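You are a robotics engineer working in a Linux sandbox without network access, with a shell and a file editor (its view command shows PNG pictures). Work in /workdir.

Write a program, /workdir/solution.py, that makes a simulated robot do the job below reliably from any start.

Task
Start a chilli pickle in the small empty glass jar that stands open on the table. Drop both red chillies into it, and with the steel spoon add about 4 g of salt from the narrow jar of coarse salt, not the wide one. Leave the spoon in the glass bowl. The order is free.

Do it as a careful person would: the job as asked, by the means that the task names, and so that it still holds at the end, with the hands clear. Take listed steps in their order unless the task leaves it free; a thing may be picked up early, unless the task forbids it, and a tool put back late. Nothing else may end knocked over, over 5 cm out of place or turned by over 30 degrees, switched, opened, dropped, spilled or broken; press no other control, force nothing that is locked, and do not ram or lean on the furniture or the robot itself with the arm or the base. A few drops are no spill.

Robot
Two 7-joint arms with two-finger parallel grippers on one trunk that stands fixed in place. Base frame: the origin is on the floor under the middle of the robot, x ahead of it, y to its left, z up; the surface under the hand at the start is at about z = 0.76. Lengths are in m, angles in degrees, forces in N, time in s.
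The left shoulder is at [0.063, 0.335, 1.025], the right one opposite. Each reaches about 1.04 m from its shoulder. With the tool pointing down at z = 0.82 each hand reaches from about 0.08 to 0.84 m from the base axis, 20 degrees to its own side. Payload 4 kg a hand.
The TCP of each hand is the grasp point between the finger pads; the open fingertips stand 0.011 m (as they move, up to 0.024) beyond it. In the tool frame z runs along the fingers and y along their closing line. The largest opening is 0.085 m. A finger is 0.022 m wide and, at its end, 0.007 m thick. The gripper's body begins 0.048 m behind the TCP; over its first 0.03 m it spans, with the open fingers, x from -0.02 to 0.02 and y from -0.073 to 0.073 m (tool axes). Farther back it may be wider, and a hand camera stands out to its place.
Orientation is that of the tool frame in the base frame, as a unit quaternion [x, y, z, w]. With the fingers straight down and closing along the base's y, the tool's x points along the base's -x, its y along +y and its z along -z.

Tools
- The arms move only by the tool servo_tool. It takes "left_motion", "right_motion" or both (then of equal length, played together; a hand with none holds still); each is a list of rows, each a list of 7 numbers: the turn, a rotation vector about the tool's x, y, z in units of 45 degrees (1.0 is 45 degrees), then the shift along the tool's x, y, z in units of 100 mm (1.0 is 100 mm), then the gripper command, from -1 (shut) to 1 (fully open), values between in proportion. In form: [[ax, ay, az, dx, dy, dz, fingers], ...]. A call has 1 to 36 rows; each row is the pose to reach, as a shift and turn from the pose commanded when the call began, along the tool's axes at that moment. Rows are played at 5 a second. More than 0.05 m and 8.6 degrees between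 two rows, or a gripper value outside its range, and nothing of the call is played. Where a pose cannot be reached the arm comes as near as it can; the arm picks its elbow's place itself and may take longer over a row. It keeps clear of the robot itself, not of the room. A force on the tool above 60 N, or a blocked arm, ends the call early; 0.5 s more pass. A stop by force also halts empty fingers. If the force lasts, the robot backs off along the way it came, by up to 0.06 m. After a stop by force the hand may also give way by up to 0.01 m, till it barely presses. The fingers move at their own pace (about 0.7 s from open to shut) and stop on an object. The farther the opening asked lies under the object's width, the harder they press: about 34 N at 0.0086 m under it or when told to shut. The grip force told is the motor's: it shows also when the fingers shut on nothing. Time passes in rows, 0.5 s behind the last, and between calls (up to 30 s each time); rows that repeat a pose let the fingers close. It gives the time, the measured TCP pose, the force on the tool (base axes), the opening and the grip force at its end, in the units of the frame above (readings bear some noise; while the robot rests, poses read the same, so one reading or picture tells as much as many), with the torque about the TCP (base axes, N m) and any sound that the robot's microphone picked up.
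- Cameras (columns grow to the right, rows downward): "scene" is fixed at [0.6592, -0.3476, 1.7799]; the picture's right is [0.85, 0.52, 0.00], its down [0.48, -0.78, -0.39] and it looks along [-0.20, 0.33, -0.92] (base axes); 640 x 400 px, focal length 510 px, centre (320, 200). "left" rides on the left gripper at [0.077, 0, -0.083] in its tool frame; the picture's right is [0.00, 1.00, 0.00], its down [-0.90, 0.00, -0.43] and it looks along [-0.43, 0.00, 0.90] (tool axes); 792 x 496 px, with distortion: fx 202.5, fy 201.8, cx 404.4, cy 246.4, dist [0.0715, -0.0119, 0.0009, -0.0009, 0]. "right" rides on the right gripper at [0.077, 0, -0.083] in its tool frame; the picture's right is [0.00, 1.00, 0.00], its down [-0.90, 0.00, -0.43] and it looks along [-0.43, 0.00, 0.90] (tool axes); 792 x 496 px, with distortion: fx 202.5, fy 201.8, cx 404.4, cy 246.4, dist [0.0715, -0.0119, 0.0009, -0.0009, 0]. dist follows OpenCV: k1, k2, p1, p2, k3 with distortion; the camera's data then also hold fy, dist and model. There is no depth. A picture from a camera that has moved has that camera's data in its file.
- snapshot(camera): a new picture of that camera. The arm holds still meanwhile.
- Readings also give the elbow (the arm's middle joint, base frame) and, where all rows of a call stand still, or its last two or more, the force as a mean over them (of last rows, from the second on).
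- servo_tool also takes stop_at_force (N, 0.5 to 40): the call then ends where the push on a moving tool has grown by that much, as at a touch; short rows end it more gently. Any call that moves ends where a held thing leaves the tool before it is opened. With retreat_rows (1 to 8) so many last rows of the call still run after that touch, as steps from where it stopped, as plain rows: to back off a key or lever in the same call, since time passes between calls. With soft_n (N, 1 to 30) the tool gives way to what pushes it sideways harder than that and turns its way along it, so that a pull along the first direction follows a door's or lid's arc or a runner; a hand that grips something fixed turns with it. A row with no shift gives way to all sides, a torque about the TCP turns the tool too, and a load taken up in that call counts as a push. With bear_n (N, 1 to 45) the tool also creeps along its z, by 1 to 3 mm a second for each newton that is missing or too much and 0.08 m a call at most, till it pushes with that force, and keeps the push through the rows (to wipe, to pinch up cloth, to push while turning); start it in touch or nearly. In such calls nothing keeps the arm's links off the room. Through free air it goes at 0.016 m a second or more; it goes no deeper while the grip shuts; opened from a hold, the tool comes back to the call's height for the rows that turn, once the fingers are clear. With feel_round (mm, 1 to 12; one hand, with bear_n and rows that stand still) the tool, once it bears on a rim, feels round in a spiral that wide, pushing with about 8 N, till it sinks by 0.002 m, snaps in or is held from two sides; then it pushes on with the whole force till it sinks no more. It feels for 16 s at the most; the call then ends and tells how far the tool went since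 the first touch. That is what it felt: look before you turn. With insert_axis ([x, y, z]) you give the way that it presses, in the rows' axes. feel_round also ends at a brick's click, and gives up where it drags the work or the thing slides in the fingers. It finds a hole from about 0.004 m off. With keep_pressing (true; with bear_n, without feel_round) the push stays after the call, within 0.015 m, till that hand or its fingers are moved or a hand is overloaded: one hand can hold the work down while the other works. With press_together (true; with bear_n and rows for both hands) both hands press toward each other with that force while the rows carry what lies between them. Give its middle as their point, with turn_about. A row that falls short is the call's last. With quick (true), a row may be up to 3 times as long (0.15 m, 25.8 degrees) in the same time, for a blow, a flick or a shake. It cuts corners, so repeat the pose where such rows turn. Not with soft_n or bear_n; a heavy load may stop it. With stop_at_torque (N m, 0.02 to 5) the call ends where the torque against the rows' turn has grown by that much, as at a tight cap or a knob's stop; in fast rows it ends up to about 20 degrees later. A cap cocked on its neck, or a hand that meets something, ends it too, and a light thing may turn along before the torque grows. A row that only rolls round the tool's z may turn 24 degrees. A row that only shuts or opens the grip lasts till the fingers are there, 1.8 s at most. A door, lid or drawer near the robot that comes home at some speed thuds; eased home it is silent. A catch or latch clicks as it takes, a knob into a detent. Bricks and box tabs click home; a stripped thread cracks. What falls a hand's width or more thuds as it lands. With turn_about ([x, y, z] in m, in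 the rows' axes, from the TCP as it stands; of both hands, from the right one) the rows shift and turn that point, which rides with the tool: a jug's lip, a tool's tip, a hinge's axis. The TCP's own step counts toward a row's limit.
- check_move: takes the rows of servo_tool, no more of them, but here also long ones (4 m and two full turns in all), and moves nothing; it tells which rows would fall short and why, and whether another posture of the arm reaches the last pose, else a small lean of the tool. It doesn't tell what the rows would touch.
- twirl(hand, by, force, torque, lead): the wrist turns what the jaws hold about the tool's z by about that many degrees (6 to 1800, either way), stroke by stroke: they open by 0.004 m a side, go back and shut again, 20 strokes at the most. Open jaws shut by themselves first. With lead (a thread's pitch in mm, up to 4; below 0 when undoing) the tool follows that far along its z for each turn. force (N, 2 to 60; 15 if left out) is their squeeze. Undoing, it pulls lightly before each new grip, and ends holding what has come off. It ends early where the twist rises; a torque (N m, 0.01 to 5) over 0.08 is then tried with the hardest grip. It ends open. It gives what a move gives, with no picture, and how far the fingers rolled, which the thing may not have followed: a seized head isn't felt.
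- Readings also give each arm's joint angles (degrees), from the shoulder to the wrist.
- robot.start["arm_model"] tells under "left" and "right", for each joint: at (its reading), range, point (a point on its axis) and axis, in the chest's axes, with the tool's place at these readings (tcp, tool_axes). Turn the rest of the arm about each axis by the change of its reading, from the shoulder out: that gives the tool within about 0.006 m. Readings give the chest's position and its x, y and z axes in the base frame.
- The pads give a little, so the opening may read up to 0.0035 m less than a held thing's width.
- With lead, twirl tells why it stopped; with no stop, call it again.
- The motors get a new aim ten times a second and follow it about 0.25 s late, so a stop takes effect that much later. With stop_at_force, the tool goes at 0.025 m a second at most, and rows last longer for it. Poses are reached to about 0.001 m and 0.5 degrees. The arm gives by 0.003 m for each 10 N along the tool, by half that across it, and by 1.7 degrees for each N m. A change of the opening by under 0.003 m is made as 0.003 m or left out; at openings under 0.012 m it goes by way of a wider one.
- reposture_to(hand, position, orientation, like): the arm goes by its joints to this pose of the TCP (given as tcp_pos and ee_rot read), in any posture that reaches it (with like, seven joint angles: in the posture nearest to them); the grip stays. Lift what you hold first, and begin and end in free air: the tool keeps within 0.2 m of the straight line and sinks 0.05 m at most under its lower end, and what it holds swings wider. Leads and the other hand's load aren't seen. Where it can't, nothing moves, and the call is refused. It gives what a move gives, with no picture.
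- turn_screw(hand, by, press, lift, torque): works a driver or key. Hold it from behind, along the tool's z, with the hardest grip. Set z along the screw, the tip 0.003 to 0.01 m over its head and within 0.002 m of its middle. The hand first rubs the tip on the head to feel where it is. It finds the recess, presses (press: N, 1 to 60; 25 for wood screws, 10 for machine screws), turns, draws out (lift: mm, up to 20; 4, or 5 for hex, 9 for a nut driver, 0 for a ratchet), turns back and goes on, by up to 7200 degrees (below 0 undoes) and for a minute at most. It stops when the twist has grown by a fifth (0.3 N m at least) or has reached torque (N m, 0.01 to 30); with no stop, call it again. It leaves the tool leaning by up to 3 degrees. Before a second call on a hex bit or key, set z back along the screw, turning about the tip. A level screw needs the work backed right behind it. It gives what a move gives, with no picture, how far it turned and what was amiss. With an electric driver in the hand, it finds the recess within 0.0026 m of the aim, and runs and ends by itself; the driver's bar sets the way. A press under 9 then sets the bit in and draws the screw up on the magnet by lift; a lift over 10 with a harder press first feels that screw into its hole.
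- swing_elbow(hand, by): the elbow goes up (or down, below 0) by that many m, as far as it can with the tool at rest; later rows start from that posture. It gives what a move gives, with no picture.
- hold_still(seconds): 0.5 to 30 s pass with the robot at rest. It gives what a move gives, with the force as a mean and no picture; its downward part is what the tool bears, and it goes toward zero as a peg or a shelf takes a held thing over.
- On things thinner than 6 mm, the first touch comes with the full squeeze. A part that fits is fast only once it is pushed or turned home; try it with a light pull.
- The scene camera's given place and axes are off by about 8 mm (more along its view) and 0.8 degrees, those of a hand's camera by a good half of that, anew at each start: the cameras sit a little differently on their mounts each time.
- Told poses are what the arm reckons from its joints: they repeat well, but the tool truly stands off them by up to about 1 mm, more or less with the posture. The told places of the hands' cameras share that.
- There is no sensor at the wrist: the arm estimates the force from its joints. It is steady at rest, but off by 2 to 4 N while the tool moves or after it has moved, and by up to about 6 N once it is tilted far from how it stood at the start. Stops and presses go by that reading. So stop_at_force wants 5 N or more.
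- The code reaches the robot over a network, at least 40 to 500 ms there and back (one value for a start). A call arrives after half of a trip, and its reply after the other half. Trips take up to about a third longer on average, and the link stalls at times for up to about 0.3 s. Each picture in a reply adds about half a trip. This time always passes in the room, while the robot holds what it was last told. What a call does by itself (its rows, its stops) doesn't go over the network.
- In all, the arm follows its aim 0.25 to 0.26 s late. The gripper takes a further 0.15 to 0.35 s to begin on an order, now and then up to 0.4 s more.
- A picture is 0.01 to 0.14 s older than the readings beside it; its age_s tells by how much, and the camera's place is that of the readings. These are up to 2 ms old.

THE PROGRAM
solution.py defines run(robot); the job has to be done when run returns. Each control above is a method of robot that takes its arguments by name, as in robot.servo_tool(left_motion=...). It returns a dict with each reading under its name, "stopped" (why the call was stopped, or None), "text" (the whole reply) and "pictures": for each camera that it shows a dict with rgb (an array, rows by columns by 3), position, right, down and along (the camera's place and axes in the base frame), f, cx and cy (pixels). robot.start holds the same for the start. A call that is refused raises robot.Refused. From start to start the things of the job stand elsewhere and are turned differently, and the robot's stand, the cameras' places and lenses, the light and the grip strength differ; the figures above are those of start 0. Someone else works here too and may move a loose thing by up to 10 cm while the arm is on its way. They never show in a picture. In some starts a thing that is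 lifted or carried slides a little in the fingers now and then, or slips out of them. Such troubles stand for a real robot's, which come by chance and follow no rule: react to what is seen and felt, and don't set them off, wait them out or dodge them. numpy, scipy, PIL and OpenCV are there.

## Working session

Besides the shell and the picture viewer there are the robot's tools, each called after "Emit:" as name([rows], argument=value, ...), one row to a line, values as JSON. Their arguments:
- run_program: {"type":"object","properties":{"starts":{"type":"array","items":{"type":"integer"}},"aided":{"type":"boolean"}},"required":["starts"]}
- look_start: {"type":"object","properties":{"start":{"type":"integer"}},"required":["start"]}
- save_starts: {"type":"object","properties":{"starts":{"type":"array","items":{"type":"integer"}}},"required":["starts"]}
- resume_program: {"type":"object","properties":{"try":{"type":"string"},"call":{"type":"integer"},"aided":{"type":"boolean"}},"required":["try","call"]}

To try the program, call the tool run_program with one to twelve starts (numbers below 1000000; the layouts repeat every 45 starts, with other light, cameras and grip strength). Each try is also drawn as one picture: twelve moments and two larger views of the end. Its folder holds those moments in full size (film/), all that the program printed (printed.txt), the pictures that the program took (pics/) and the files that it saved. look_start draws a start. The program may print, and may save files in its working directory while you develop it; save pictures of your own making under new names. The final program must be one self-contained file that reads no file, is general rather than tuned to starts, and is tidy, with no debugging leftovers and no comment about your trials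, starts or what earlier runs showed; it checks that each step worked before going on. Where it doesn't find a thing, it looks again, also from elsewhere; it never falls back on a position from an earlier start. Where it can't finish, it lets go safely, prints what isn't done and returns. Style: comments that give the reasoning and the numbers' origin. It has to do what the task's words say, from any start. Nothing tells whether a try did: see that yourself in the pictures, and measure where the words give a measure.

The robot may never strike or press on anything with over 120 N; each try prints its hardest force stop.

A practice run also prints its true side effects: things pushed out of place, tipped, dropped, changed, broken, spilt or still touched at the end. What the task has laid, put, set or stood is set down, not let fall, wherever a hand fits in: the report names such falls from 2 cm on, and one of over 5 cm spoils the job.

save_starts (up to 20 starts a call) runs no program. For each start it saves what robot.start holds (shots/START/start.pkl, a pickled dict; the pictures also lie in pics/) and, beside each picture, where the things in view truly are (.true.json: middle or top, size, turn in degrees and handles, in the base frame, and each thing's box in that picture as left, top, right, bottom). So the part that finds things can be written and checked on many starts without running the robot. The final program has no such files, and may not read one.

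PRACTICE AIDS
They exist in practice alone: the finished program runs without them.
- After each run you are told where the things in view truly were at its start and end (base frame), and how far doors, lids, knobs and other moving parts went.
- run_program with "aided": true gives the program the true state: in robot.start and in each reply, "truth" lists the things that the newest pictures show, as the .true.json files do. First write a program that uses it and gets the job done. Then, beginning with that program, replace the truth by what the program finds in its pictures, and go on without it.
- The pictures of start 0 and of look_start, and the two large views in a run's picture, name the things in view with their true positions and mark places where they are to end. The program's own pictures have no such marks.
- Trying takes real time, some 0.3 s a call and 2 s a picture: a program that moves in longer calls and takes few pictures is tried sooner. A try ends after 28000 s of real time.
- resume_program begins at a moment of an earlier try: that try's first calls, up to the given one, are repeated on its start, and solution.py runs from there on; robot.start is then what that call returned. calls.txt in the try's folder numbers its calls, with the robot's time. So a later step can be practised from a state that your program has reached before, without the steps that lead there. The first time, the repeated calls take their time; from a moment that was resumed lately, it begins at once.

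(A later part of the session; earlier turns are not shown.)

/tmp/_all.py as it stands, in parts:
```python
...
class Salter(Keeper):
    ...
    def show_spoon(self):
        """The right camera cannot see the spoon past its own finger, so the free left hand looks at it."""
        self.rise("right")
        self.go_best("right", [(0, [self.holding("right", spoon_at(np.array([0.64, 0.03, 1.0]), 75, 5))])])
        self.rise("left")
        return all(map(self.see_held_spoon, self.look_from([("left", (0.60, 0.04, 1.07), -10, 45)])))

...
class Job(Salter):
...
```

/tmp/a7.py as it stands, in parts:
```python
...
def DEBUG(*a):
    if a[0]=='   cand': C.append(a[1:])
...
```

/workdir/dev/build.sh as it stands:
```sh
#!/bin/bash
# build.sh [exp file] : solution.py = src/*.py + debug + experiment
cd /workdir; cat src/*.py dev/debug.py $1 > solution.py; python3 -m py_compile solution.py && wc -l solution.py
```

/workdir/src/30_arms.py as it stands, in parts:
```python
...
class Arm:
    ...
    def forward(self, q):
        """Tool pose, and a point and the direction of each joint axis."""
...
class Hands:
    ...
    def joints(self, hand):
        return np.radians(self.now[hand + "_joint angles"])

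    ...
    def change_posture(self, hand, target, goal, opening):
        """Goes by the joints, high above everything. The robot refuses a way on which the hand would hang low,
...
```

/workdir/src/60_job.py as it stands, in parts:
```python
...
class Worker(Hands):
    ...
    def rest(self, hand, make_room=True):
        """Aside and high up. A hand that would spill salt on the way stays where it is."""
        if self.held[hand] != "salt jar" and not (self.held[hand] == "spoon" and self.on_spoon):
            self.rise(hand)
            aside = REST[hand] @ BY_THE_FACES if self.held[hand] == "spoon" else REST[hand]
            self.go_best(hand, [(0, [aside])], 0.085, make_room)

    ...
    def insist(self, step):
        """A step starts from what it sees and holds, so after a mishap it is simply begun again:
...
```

```bash
cd /workdir && cat > exp/repose.py <<'EOF'

def run(robot):
    job = Job(robot)
    cases = [([-1,42,14,105,-98,91,56],[40,29,-9,104,-16,-18,-71]), 
             ([-18,38,-10,117,-102,72,68],[41,25,-15,112,-47,-32,-46]),
             ([-7,61,-13,60,-76,81,29],[-21,32,13,113,95,-84,-127]), ([-1,42,14,105,-98,91,56],)]
    job.insist(job.look_around)
    job.insist(job.take_spoon)
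    job.show_spoon()
    job.rest('left')
    arm = job.arms['right']
    for case in cases:
        for q in np.radians(case):
            DEBUG('CASE', np.degrees(q))
            ok = job.change_posture('right', arm.forward(q)[0], q, None)
            DEBUG(' ->', ok, np.degrees(job.joints('right')).round(), job.now['time_s'])
    job.insist(job.return_spoon)
EOF
dev/build.sh exp/repose.py
```

```text
2392 solution.py
```

Emit:
run_program(starts=[49,8,4], aided=true)

```text
start 49: the program ran to its end; ended at 197 s after 88 calls; force stops 0; side effects: none; picture: runs/030_start49/film.png
truly, at the start (base frame, m): chilli middle [0.252, -0.004, 0.763], turned 149.0 degrees; empty jar middle [0.664, 0.085, 0.819], turned 146.0 degrees; chilli middle [0.261, -0.267, 0.764], turned -72.0 degrees; spoon middle [0.683, 0.26, 0.8], turned 13.0 degrees; salt jar middle [0.982, 0.264, 0.821], turned -75.0 degrees; glass bowl middle [0.638, 0.258, 0.787], turned -90.0 degrees; chilli middle [0.509, -0.103, 0.764], turned -90.0 degrees; chilli middle [0.509, -0.173, 0.763], turned -95.0 degrees; turmeric slice middle [0.497, -0.014, 0.767], turned 50.0 degrees; turmeric slice middle [0.526, -0.022, 0.769], turned -20.0 degrees; turmeric slice middle [0.519, 0.003, 0.773], turned -170.0 degrees; candle middle [0.49, 0.265, 0.782], turned -90.0 degrees; blue saucer middle [0.515, -0.005, 0.769], turned -90.0 degrees; turmeric slice middle [0.517, 0.0, 0.768], turned -90.0 degrees; chilli middle [0.508, -0.235, 0.763], turned -89.0 degrees; turmeric slice middle [0.502, 0.02, 0.768], turned 120.0 degrees
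truly, at the end (base frame, m): empty jar middle [0.664, 0.085, 0.819], turned 146.0 degrees; chilli middle [0.261, -0.267, 0.764], turned -72.0 degrees; spoon middle [0.609, 0.233, 0.799], turned -134.0 degrees; salt jar middle [0.982, 0.264, 0.821], turned -75.0 degrees; glass bowl middle [0.64, 0.261, 0.787], turned -91.0 degrees; ginger slice middle [0.504, 0.147, 0.773], turned -170.0 degrees; ginger slice middle [0.533, 0.14, 0.768], turned 120.0 degrees; white saucer middle [0.515, 0.13, 0.769], turned -90.0 degrees; ginger slice middle [0.502, 0.148, 0.768], turned -90.0 degrees; ginger slice middle [0.499, 0.119, 0.768], turned -20.0 degrees; ginger slice middle [0.527, 0.109, 0.767], turned 50.0 degrees; leafy twig middle [0.634, 0.182, 0.766], turned -90.0 degrees; turmeric slice middle [0.502, 0.02, 0.768], turned 120.0 degrees; candle middle [0.49, 0.265, 0.782], turned -90.0 degrees; turmeric slice middle [0.519, 0.003, 0.773], turned -170.0 degrees; turmeric slice middle [0.517, 0.0, 0.768], turned -90.0 degrees

start 8: the program ran to its end; ended at 187 s after 81 calls; force stops 0; side effects: none; picture: runs/030_start8/film.png
truly, at the start (base frame, m): chilli middle [0.41, 0.039, 0.763], turned -6.0 degrees; empty jar middle [0.635, -0.004, 0.819], turned 68.0 degrees; chilli middle [0.411, -0.291, 0.764], turned -23.0 degrees; spoon middle [0.683, 0.21, 0.8], turned 13.0 degrees; salt jar middle [0.796, 0.047, 0.821], turned -34.0 degrees; glass bowl middle [0.638, 0.208, 0.787], turned -90.0 degrees; candle middle [0.49, 0.215, 0.782], turned -90.0 degrees; ginger slice middle [0.504, 0.098, 0.773], turned -170.0 degrees; ginger slice middle [0.502, 0.098, 0.768], turned -90.0 degrees; ginger slice middle [0.499, 0.069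, 0.768], turned -20.0 degrees; white saucer middle [0.515, 0.08, 0.769], turned -90.0 degrees; ginger slice middle [0.533, 0.09, 0.768], turned 120.0 degrees; ginger slice middle [0.527, 0.059, 0.767], turned 50.0 degrees; turmeric slice middle [0.497, -0.064, 0.767], turned 50.0 degrees; chilli middle [0.509, -0.153, 0.764], turned -90.0 degrees; turmeric slice middle [0.519, -0.047, 0.773], turned -170.0 degrees
truly, at the end (base frame, m): chilli middle [0.41, 0.039, 0.763], turned -6.0 degrees; empty jar middle [0.635, -0.004, 0.819], turned 68.0 degrees; chilli middle [0.411, -0.291, 0.764], turned -23.0 degrees; spoon middle [0.604, 0.19, 0.799], turned -152.0 degrees; salt jar middle [0.796, 0.047, 0.821], turned -34.0 degrees; glass bowl middle [0.64, 0.211, 0.787], turned -91.0 degrees; ginger slice middle [0.504, 0.098, 0.773], turned -170.0 degrees; ginger slice middle [0.502, 0.098, 0.768], turned -90.0 degrees; ginger slice middle [0.533, 0.09, 0.768], turned 120.0 degrees; white saucer middle [0.515, 0.08, 0.769], turned -90.0 degrees; ginger slice middle [0.499, 0.069, 0.768], turned -20.0 degrees; candle middle [0.49, 0.215, 0.782], turned -90.0 degrees; ginger slice middle [0.527, 0.059, 0.767], turned 50.0 degrees; leafy twig middle [0.634, 0.132, 0.766], turned -90.0 degrees; turmeric slice middle [0.502, -0.03, 0.768], turned 120.0 degrees; turmeric slice middle [0.519, -0.047, 0.773], turned -170.0 degrees

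start 4: the program ran to its end; ended at 199 s after 79 calls; force stops 0; side effects: none; picture: runs/030_start4/film.png
truly, at the start (base frame, m): chilli middle [0.252, -0.004, 0.763], turned 149.0 degrees; empty jar middle [0.664, 0.085, 0.819], turned 146.0 degrees; chilli middle [0.261, -0.267, 0.764], turned -72.0 degrees; spoon middle [0.683, 0.26, 0.8], turned 13.0 degrees; salt jar middle [0.982, 0.264, 0.821], turned -75.0 degrees; glass bowl middle [0.638, 0.258, 0.787], turned -90.0 degrees; candle middle [0.49, 0.265, 0.782], turned -90.0 degrees; chilli middle [0.509, -0.103, 0.764], turned -90.0 degrees; turmeric slice middle [0.497, -0.014, 0.767], turned 50.0 degrees; ginger slice middle [0.504, 0.147, 0.773], turned -170.0 degrees; turmeric slice middle [0.519, 0.003, 0.773], turned -170.0 degrees; ginger slice middle [0.502, 0.148, 0.768], turned -90.0 degrees; turmeric slice middle [0.526, -0.022, 0.769], turned -20.0 degrees; chilli middle [0.509, -0.173, 0.763], turned -95.0 degrees; turmeric slice middle [0.502, 0.02, 0.768], turned 120.0 degrees; blue saucer middle [0.515, -0.005, 0.769], turned -90.0 degrees
truly, at the end (base frame, m): chilli middle [0.252, -0.004, 0.763], turned 149.0 degrees; empty jar middle [0.664, 0.085, 0.819], turned 146.0 degrees; chilli middle [0.261, -0.267, 0.764], turned -72.0 degrees; spoon middle [0.619, 0.224, 0.799], turned -119.0 degrees; salt jar middle [0.982, 0.264, 0.821], turned -75.0 degrees; glass bowl middle [0.64, 0.26, 0.787], turned -91.0 degrees; ginger slice middle [0.527, 0.109, 0.767], turned 50.0 degrees; ginger slice middle [0.533, 0.14, 0.768], turned 120.0 degrees; white saucer middle [0.515, 0.13, 0.769], turned -90.0 degrees; ginger slice middle [0.504, 0.147,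 0.773], turned -170.0 degrees; ginger slice middle [0.499, 0.119, 0.768], turned -20.0 degrees; ginger slice middle [0.502, 0.148, 0.768], turned -90.0 degrees; leafy twig middle [0.634, 0.182, 0.766], turned -90.0 degrees; turmeric slice middle [0.502, 0.02, 0.768], turned 120.0 degrees; turmeric slice middle [0.519, 0.003, 0.773], turned -170.0 degrees; turmeric slice middle [0.517, 0.0, 0.768], turned -90.0 degrees
```

```bash
cd /workdir && for s in 49 8 4; do echo == $s; awk '/CASE/{f=1} f' runs/030_start$s/log.txt | grep -v "      pic" | cut -c1-400; done
```

```text
== 49
CASE [ -1.  42.  14. 105. -98.  91.  56.]
   reposture right [ -1.  42.  14. 105. -98.  91.  56.] [ -2.  42.  13. 105. -98.  90.  56.] [ 0.6  -0.12  1.06] 96.2 None
 -> True [ -2.  42.  12. 105. -98.  90.  56.] 97.1
CASE [ 40.  29.  -9. 104. -16. -18. -71.]
   REFUSED reposture right [ -2.  42.  12. 105. -98.  90.  56.] [ 40.  29.  -9. 104. -16. -18. -71.] it found no way there; nothing moved
   reposture right [  8.  20.   7. 105. -77.  63.  24.] [  8.  20.   7. 105. -78.  63.  25.] [ 0.54 -0.04  1.1 ] 99.8 None
   reposture right [ 19.  12.   2. 104. -57.  36.  -7.] [ 20.  11.   3. 104. -57.  36.  -7.] [ 0.54 -0.02  1.1 ] 102.7 None
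   reposture right [ 30.  14.  -4. 104. -36.   9. -39.] [ 32.  14.  -1. 104. -38.   9. -38.] [0.57 0.04 1.11] 105.8 None
   reposture right [ 40.  29.  -9. 104. -16. -18. -71.] [ 40.  29. -10. 104. -19. -18. -68.] [0.56 0.18 1.05] 108.2 None
 -> True [ 39.  29. -10. 104. -18. -18. -68.] 109.1
CASE [ -18.   38.  -10.  117. -102.   72.   68.]
   REFUSED reposture right [ 39.  29. -10. 104. -18. -18. -68.] [ -18.   38.  -10.  117. -102.   72.   67.] it found no way there; nothing moved
   reposture right [ 25.  14. -11. 107. -39.   5. -34.] [ 25.  14. -10. 107. -46.   5. -28.] [0.56 0.04 1.1 ] 111.9 None
   reposture right [ 10.   9. -10. 110. -60.  27.  -0.] [  9.   9. -12. 110. -59.  27.  -1.] [ 0.53 -0.03  1.1 ] 115.0 None
   reposture right [ -4.  14. -10. 114. -81.  49.  34.] [ -6.  15. -13. 114. -81.  49.  34.] [ 0.52 -0.05  1.1 ] 117.9 None
   reposture right [ -18.   38.  -10.  117. -102.   72.   67.] [ -18.   38.  -10.  117. -102.   72.   68.] [ 0.59 -0.13  1.05] 120.5 None
 -> True [ -18.   38.  -10.  117. -102.   72.   68.] 121.4
CASE [ 41.  25. -15. 112. -47. -32. -46.]
   REFUSED reposture right [ -18.   38.  -10.  117. -102.   72.   68.] [ 41.  25. -15. 112. -47. -32. -46.] it found no way there; nothing moved
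   reposture right [ -3.  14. -11. 116. -88.  46.  39.] [ -3.  14. -11. 115. -88.  46.  39.] [ 0.53 -0.04  1.1 ] 123.9 None
   reposture right [ 11.   8. -13. 114. -74.  20.  11.] [ 10.   8. -14. 115. -75.  20.  12.] [ 0.52 -0.01  1.1 ] 126.6 None
   REFUSED reposture right [ 10.   8. -14. 115. -75.  20.  12.] [ 26.  11. -14. 113. -61.  -6. -18.] it found no way there; nothing moved
 -> False [ 10.   8. -14. 115. -75.  20.  12.] 126.6
CASE [ -7.  61. -13.  60. -76.  81.  29.]
   reposture right [ -7.  61. -13.  60. -76.  81.  29.] [ -7.  61. -12.  60. -76.  81.  29.] [ 0.7  -0.04  1.05] 131.2 None
 -> True [ -7.  61. -12.  60. -76.  81.  29.] 132.1
CASE [ -21.   32.   13.  113.   95.  -84. -127.]
   REFUSED reposture right [ -7.  61. -12.  60. -76.  81.  29.] [ -21.   32.   13.  113.   95.  -84. -127.] it found no way there; nothing moved
   reposture right [-10.  27.  -6.  73. -34.  40. -10.] [-10.  28.  -6.  73. -34.  41. -10.] [ 0.77 -0.28  1.14] 137.0 None
   reposture right [-14.  27.   0.  86.   9.  -1. -49.] [-14.  27.  -0.  86.  -1.  -1. -38.] [ 0.8  -0.51  1.16] 140.5 None
   reposture right [-17.  31.   7. 100.  52. -43. -88.] [-19.  31.   5. 100.  53. -42. -88.] [ 0.78 -0.45  1.12] 144.8 None
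   reposture right [ -21.   32.   13.  113.   95.  -84. -127.] [ -22.   32.   11.  113.   95.  -83. -127.] [ 0.57 -0.28  1.05] 148.1 None
 -> True [ -22.   32.   11.  113.   96.  -83. -127.] 149.0
CASE [ -1.  42.  14. 105. -98.  91.  56.]
   REFUSED reposture right [ -22.   32.   11.  113.   96.  -83. -127.] [ -1.  42.  14. 105. -98.  91.  56.] it found no way there; nothing moved
   reposture right [-17.  23.  12. 111.  47. -40. -81.] [-17.  23.  12. 111.  47. -40. -81.] [ 0.71 -0.5   1.12] 152.9 None
   reposture right [-12.  12.  13. 109.  -1.   4. -36.] [-12.  12.  12. 109.  -2.   4. -35.] [ 0.62 -0.57  1.1 ] 157.2 None
   reposture right [ -6.   6.  13. 107. -50.  47.  10.] [ -8.   6.  12. 107. -49.  47.  10.] [ 0.56 -0.32  1.1 ] 162.4 None
   reposture right [ -1.  42.  14. 105. -98.  91.  56.] [ -2.  42.  13. 105. -98.  90.  56.] [ 0.6  -0.12  1.06] 166.5 None
 -> True [ -2.  42.  13. 105. -98.  90.  56.] 167.4
   held spoon 0.183 [ 0.0032  0.     -0.0159 -0.1044 -0.2467] 0.56 [0.0029 0.0048 0.1521]
   REFUSED reposture right [ -2.  43.  12. 103. -95.  90.  54.] [ 38.  29. -11. 104. -12. -18. -74.] it found no way there; nothing moved
   reposture right [  8.  20.   7. 103. -74.  64.  22.] [  7.  20.   6. 103. -74.  63.  22.] [ 0.54 -0.05  1.1 ] 179.0 None
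   reposture right [ 18.  12.   1. 103. -54.  36. -10.] [ 19.  12.   3. 103. -54.  37.  -9.] [ 0.54 -0.03  1.1 ] 181.9 None
   reposture right [ 28.  14.  -5. 103. -33.   9. -42.] [ 28.  14.  -5. 103. -34.   9. -41.] [0.58 0.04 1.11] 185.0 None
   reposture right [ 38.  29. -11. 104. -12. -18. -74.] [ 37.  30. -12. 103. -15. -18. -71.] [0.56 0.18 1.05] 187.3 None
   check glass bowl [0.6413 0.2604 0.8114] [-0.0005 -0.0001  0.    ] 0.61 dip 37 [[0.64, 0.261, 0.787]]
   check glass bowl [0.6424 0.262  0.8114] [0.0011 0.0016 0.    ] 0.58 dip 39 [[0.64, 0.261, 0.787]]
   spoon [223.4338   2.9613   0.0605   0.0006] 0.4
== 8
CASE [ -1.  42.  14. 105. -98.  91.  56.]
   reposture right [ -1.  42.  14. 105. -98.  91.  56.] [ -2.  42.  13. 105. -98.  90.  56.] [ 0.6  -0.12  1.06] 84.4 None
 -> True [ -2.  42.  13. 105. -98.  90.  56.] 85.2
CASE [ 40.  29.  -9. 104. -16. -18. -71.]
   REFUSED reposture right [ -2.  42.  13. 105. -98.  90.  56.] [ 40.  29.  -9. 104. -16. -18. -71.] it found no way there; nothing moved
   reposture right [  9.  20.   7. 105. -77.  63.  24.] [  9.  20.   8. 105. -78.  64.  25.] [ 0.54 -0.04  1.1 ] 88.0 None
   reposture right [ 19.  11.   2. 104. -57.  36.  -7.] [ 21.  12.   4. 105. -58.  37.  -6.] [ 0.54 -0.02  1.1 ] 90.8 None
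   reposture right [ 30.  14.  -3. 104. -37.   9. -39.] [ 31.  14.  -2. 104. -37.  10. -39.] [0.57 0.04 1.11] 93.9 None
   reposture right [ 40.  29.  -9. 104. -16. -18. -71.] [ 40.  29. -10. 104. -18. -18. -69.] [0.56 0.18 1.05] 96.2 None
 -> True [ 39.  29. -10. 104. -18. -18. -69.] 97.1
CASE [ -18.   38.  -10.  117. -102.   72.   68.]
   REFUSED reposture right [ 39.  29. -10. 104. -18. -18. -69.] [ -18.   38.  -10.  117. -102.   72.   67.] it found no way there; nothing moved
   reposture right [ 25.  13. -10. 107. -39.   5. -35.] [ 25.  13. -10. 107. -36.   4. -37.] [0.56 0.04 1.1 ] 99.9 None
   reposture right [ 11.   8. -10. 110. -60.  27.  -1.] [ 10.   8. -11. 110. -59.  27.  -1.] [ 0.53 -0.03  1.1 ] 103.0 None
   reposture right [ -4.  14. -10. 114. -81.  49.  33.] [ -5.  14. -11. 114. -81.  49.  33.] [ 0.52 -0.05  1.1 ] 105.8 None
   reposture right [ -18.   38.  -10.  117. -102.   72.   67.] [ -18.   38.  -10.  117. -102.   72.   67.] [ 0.59 -0.13  1.05] 108.4 None
 -> True [ -18.   38.  -10.  117. -102.   72.   68.] 109.4
CASE [ 41.  25. -15. 112. -47. -32. -46.]
   REFUSED reposture right [ -18.   38.  -10.  117. -102.   72.   68.] [ 41.  25. -15. 112. -47. -32. -46.] it found no way there; nothing moved
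   reposture right [ -3.  14. -11. 116. -88.  46.  39.] [ -3.  15. -11. 115. -88.  46.  39.] [ 0.53 -0.04  1.1 ] 111.9 None
   reposture right [ 12.   8. -12. 114. -74.  20.  11.] [ 10.   8. -14. 114. -74.  20.  11.] [ 0.52 -0.01  1.1 ] 114.7 None
   REFUSED reposture right [ 10.   8. -14. 114. -74.  20.  11.] [ 26.  11. -14. 113. -61.  -6. -18.] it found no way there; nothing moved
 -> False [ 10.   8. -14. 114. -74.  20.  11.] 114.7
CASE [ -7.  61. -13.  60. -76.  81.  29.]
   reposture right [ -7.  61. -13.  60. -76.  81.  29.] [ -6.  61. -12.  60. -76.  82.  29.] [ 0.7  -0.04  1.05] 119.2 None
 -> True [ -7.  61. -12.  61. -77.  81.  30.] 120.0
CASE [ -21.   32.   13.  113.   95.  -84. -127.]
   reposture right [ -21.   32.   13.  113.   95.  -84. -127.] [ -22.   32.   11.  113.   96.  -83. -128.] [ 0.57 -0.28  1.05] 137.2 None
 -> True [ -22.   32.   11.  113.   95.  -83. -127.] 138.1
CASE [ -1.  42.  14. 105. -98.  91.  56.]
   REFUSED reposture right [ -22.   32.   11.  113.   95.  -83. -127.] [ -1.  42.  14. 105. -98.  91.  56.] it found no way there; nothing moved
   reposture right [-17.  23.  12. 111.  47. -39. -82.] [-16.  23.  13. 111.  47. -40. -82.] [ 0.71 -0.5   1.12] 142.0 None
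   reposture right [-12.  12.  13. 109.  -1.   4. -36.] [-14.  12.  10. 109.   0.   4. -37.] [ 0.62 -0.57  1.1 ] 146.2 None
   reposture right [ -6.   6.  13. 107. -50.  48.  10.] [-11.   6.   8. 107. -49.  47.  10.] [ 0.56 -0.32  1.1 ] 151.4 None
   reposture right [ -1.  42.  14. 105. -98.  91.  56.] [ -2.  42.  13. 105. -98.  90.  56.] [ 0.6  -0.12  1.06] 155.5 None
 -> True [ -2.  42.  13. 105. -97.  90.  55.] 156.4
   held spoon 0.192 [ 0.003   0.      0.0041 -9.6417 -0.4585] 0.45 [-0.0252  0.0053  0.1697]
   REFUSED reposture right [ -2.  43.  12. 103. -96.  90.  55.] [ 40.  25. -14. 113. -45. -31. -48.] it found no way there; nothing moved
   reposture right [  8.  21.   6. 106. -83.  60.  29.] [  8.  21.   5. 106. -83.  60.  29.] [ 0.55 -0.03  1.1 ] 166.2 None
   reposture right [ 19.  12.  -1. 108. -70.  30.   3.] [ 20.  12.   0. 108. -70.  30.   4.] [0.54 0.   1.1 ] 168.9 None
   REFUSED reposture right [ 20.  12.   0. 108. -70.  30.   4.] [ 30.  12.  -8. 110. -57.  -0. -23.] it found no way there; nothing moved
   REFUSED reposture right [ 20.  12.   0. 108. -70.  30.   4.] [ 43.  33. -30. 102. -74. -57. -28.] it found no way there; nothing moved
   reposture right [ 26.  15.  -7. 107. -71.   8.  -4.] [ 25.  15.  -8. 107. -72.   9.  -4.] [0.56 0.05 1.1 ] 171.2 None
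   reposture right [ 32.  18. -15. 105. -72. -13. -12.] [ 31.  18. -16. 105. -72. -14. -12.] [0.57 0.09 1.1 ] 173.2 None
   reposture right [ 38.  23. -23. 104. -73. -35. -20.] [ 38.  23. -22. 104. -73. -34. -20.] [0.55 0.13 1.11] 175.2 None
   reposture right [ 43.  33. -30. 102. -74. -57. -28.] [ 43.  33. -31. 102. -74. -57. -29.] [0.52 0.15 1.05] 177.1 None
   check glass bowl [0.6407 0.2109 0.8114] [0.002  0.0023 0.    ] 0.56 dip 37 [[0.64, 0.211, 0.787]]
   check glass bowl [0.6403 0.2109 0.8114] [-0.0004  0.0001  0.    ] 0.58 dip 40 [[0.64, 0.211, 0.787]]
   spoon [208.9847  -1.029    0.0593   0.0008] 0.31
== 4
CASE [ -1.  42.  14. 105. -98.  91.  56.]
   reposture right [ -1.  42.  14. 105. -98.  91.  56.] [ -2.  42.  13. 105. -98.  90.  56.] [ 0.6  -0.12  1.06] 103.9 None
 -> True [ -2.  42.  13. 105. -98.  90.  56.] 105.2
CASE [ 40.  29.  -9. 104. -16. -18. -71.]
   REFUSED reposture right [ -2.  42.  13. 105. -98.  90.  56.] [ 40.  29.  -9. 104. -16. -18. -71.] it found no way there; nothing moved
   reposture right [  9.  20.   7. 105. -77.  63.  24.] [  8.  20.   7. 105. -77.  63.  24.] [ 0.54 -0.04  1.1 ] 108.2 None
   reposture right [ 19.  11.   2. 104. -57.  36.  -7.] [ 20.  12.   3. 104. -58.  37.  -6.] [ 0.54 -0.02  1.1 ] 111.3 None
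   reposture right [ 30.  14.  -3. 104. -37.   9. -39.] [ 31.  14.  -2. 104. -38.  10. -38.] [0.57 0.04 1.11] 114.5 None
   reposture right [ 40.  29.  -9. 104. -16. -18. -71.] [ 40.  29. -10. 104. -17. -17. -69.] [0.56 0.18 1.05] 117.1 None
 -> True [ 39.  29. -10. 104. -17. -18. -70.] 118.2
CASE [ -18.   38.  -10.  117. -102.   72.   68.]
   REFUSED reposture right [ 39.  29. -10. 104. -17. -18. -70.] [ -18.   38.  -10.  117. -102.   72.   67.] it found no way there; nothing moved
   reposture right [ 25.  13. -10. 107. -38.   5. -35.] [ 23.  14. -12. 107. -34.   4. -39.] [0.56 0.04 1.1 ] 121.3 None
   reposture right [ 11.   8. -10. 110. -60.  27.  -1.] [ 10.   8. -11. 110. -59.  27.  -2.] [ 0.53 -0.03  1.1 ] 124.6 None
   reposture right [ -4.  14. -10. 114. -81.  49.  33.] [ -5.  14. -12. 114. -81.  49.  34.] [ 0.52 -0.05  1.1 ] 127.6 None
   reposture right [ -18.   38.  -10.  117. -102.   72.   67.] [ -18.   38.  -10.  117. -102.   72.   67.] [ 0.59 -0.13  1.05] 130.3 None
 -> True [ -18.   38.  -10.  117. -102.   72.   69.] 131.4
CASE [ 41.  25. -15. 112. -47. -32. -46.]
   REFUSED reposture right [ -18.   38.  -10.  117. -102.   72.   69.] [ 41.  25. -15. 112. -47. -32. -46.] it found no way there; nothing moved
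   reposture right [ -3.  14. -11. 116. -88.  46.  39.] [ -3.  14. -11. 115. -88.  46.  39.] [ 0.53 -0.04  1.1 ] 134.2 None
   reposture right [ 12.   8. -12. 114. -74.  20.  11.] [ 10.   8. -14. 114. -74.  20.  10.] [ 0.52 -0.01  1.1 ] 137.1 None
   REFUSED reposture right [ 10.   8. -14. 114. -74.  20.  10.] [ 26.  11. -14. 113. -61.  -6. -18.] it found no way there; nothing moved
 -> False [ 10.   8. -14. 114. -74.  20.  10.] 137.1
CASE [ -7.  61. -13.  60. -76.  81.  29.]
   reposture right [ -7.  61. -13.  60. -76.  81.  29.] [ -7.  61. -12.  60. -76.  82.  29.] [ 0.7  -0.04  1.05] 142.0 None
 -> True [ -7.  61. -12.  60. -76.  81.  29.] 143.1
CASE [ -21.   32.   13.  113.   95.  -84. -127.]
   reposture right [ -21.   32.   13.  113.   95.  -84. -127.] [ -22.   32.   11.  113.   95.  -83. -127.] [ 0.57 -0.28  1.05] 158.2 None
 -> True [ -22.   32.   11.  113.   95.  -83. -127.] 159.3
CASE [ -1.  42.  14. 105. -98.  91.  56.]
   REFUSED reposture right [ -22.   32.   11.  113.   95.  -83. -127.] [ -1.  42.  14. 105. -98.  91.  56.] it found no way there; nothing moved
   reposture right [-17.  23.  12. 111.  47. -40. -82.] [-17.  23.  12. 111.  47. -40. -82.] [ 0.71 -0.5   1.12] 163.4 None
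   reposture right [-12.  12.  13. 109.  -1.   4. -36.] [-12.  12.  12. 109.  -2.   4. -35.] [ 0.62 -0.57  1.1 ] 167.8 None
   reposture right [ -6.   6.  13. 107. -50.  47.  10.] [ -7.   6.  13. 107. -50.  47.  10.] [ 0.56 -0.32  1.1 ] 173.2 None
   reposture right [ -1.  42.  14. 105. -98.  91.  56.] [ -2.  42.  13. 105. -98.  90.  56.] [ 0.6  -0.12  1.06] 177.4 None
 -> True [ -2.  42.  13. 105. -98.  90.  56.] 178.5
   held spoon 0.188 [ 0.002   0.0002 -0.0079 -5.2764 -0.9898] 0.47 [-0.0134  0.0071  0.1593]
   check glass bowl [0.6394 0.2599 0.8114] [0.0022 0.0034 0.    ] 0.61 dip 36 [[0.64, 0.26, 0.787]]
   check glass bowl [0.6395 0.2599 0.8114] [0.0001 0.0001 0.    ] 0.61 dip 36 [[0.64, 0.26, 0.787]]
   check glass bowl [0.64   0.2596 0.8114] [ 0.0005 -0.0003  0.    ] 0.64 dip 41 [[0.64, 0.26, 0.787]]
   spoon [240.0935   1.0685   0.0584   0.0004] 0.36
```

```bash
cd /workdir && ls && wc -l src/*.py && grep -n "def change_posture" -A75 src/*.py
```

```text
__pycache__
dev
exp
pics
runs
shots
solution.py
src
src_019
src_020
src_021
src_023
src_024
src_025
src_027
src_028
src_edge
src_pre_tidy
start0
view
   107 src/10_geometry.py
   179 src/20_camera.py
   381 src/30_arms.py
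   134 src/40_seeing.py
   112 src/45_spoon.py
    58 src/47_jar.py
   135 src/48_salt.py
   282 src/60_job.py
   164 src/65_keeping.py
   530 src/70_salt.py
   223 src/80_chillies.py
    31 src/90_run.py
  2336 total
src/30_arms.py:337:    def change_posture(self, hand, target, goal, opening):
src/30_arms.py-338-        """Goes by the joints, high above everything. The robot refuses a way on which the hand would hang low,
src/30_arms.py-339-        as it does while the wrist straightens; that is then done in stages, with the shoulder leant back.
src/30_arms.py-340-        Returns whether there was such a way."""
src/30_arms.py-341-        arm = self.arms[hand]
src/30_arms.py-342-        raised, high = (shifted(T, UP * max(0, 1.05 - T[2, 3])) for T in (self.aim[hand], target))
src/30_arms.py-343-        lifts = [line(self.aim[hand], raised), line(target, high)]
src/30_arms.py-344-        first, last = arm.follow(np.array([self.joints(hand), goal]), lifts)[0][:, -1]
src/30_arms.py-345-        direct, staged = np.linspace(first, last, 25), np.linspace(first, last, 25)
src/30_arms.py-346-        for _ in range(4):      # a radian of the shoulder lifts the hand by about 0.6 m
src/30_arms.py-347-            staged[1:-1, 1] -= np.maximum(0, 1.1 - arm.forward(staged[1:-1])[0][:, 2, 3]) / 0.6
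src/30_arms.py-348-        ways = np.array([np.vstack([np.linspace(self.joints(hand), first, 5), way]) for way in (direct, staged)])
src/30_arms.py-349-        clear = self.clearance(hand, arm.balls(ways, self.opening(hand), self.load[hand])) > 0
src/30_arms.py-350-        if clear.any() and raised[2, 3] > self.aim[hand][2, 3] + 0.01:
src/30_arms.py-351-            self.move(hand, raised)
src/30_arms.py-352-        if not (clear[0] and self.by_joints(hand, last)
src/30_arms.py-353-                or clear[1] and all(self.by_joints(hand, posture) for posture in staged[6::6])):
src/30_arms.py-354-            return False
src/30_arms.py-355-        if not self.move(hand, target, opening=opening):
src/30_arms.py-356-            raise GiveUp("the %s hand did not get through" % hand)
src/30_arms.py-357-        return True
src/30_arms.py-358-
src/30_arms.py-359-    def by_joints(self, hand, posture):
src/30_arms.py-360-        T = self.arms[hand].forward(posture)[0]
src/30_arms.py-361-        try:
src/30_arms.py-362-            self.now = self.robot.reposture_to(hand=hand, position=T[:3, 3].tolist(), like=np.degrees(posture).tolist(),
src/30_arms.py-363-                                               orientation=Rotation.from_matrix(T[:3, :3]).as_quat().tolist())
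src/30_arms.py-364-        except self.robot.Refused as why:
src/30_arms.py-365-            DEBUG('   REFUSED reposture', hand, np.degrees(self.joints(hand)).round(), np.degrees(posture).round(), why)
src/30_arms.py-366-            return False
src/30_arms.py-367-        self.aim[hand] = self.tool(hand)
src/30_arms.py-368-        DEBUG('   reposture', hand, np.degrees(posture).round(), np.degrees(self.joints(hand)).round(), self.tool(hand)[:3, 3].round(2), self.now['time_s'], self.now['stopped'])
src/30_arms.py-369-        return True
src/30_arms.py-370-
src/30_arms.py-371-
src/30_arms.py-372-def thin(poses, step, swing):
src/30_arms.py-373-    """As few rows as step and swing allow along these poses (the first is left out)."""
src/30_arms.py-374-    fine = route(poses, step / 4, swing / 4)
src/30_arms.py-375-    rows, last = [], poses[0]
src/30_arms.py-376-    for T, following in zip(fine, fine[1:]):
src/30_arms.py-377-        distance, angle = gap(last, following)
src/30_arms.py-378-        if distance > step or angle > swing:
src/30_arms.py-379-            rows.append(last := T)
src/30_arms.py-380-    return rows + [poses[-1]]
src/30_arms.py-381-
```

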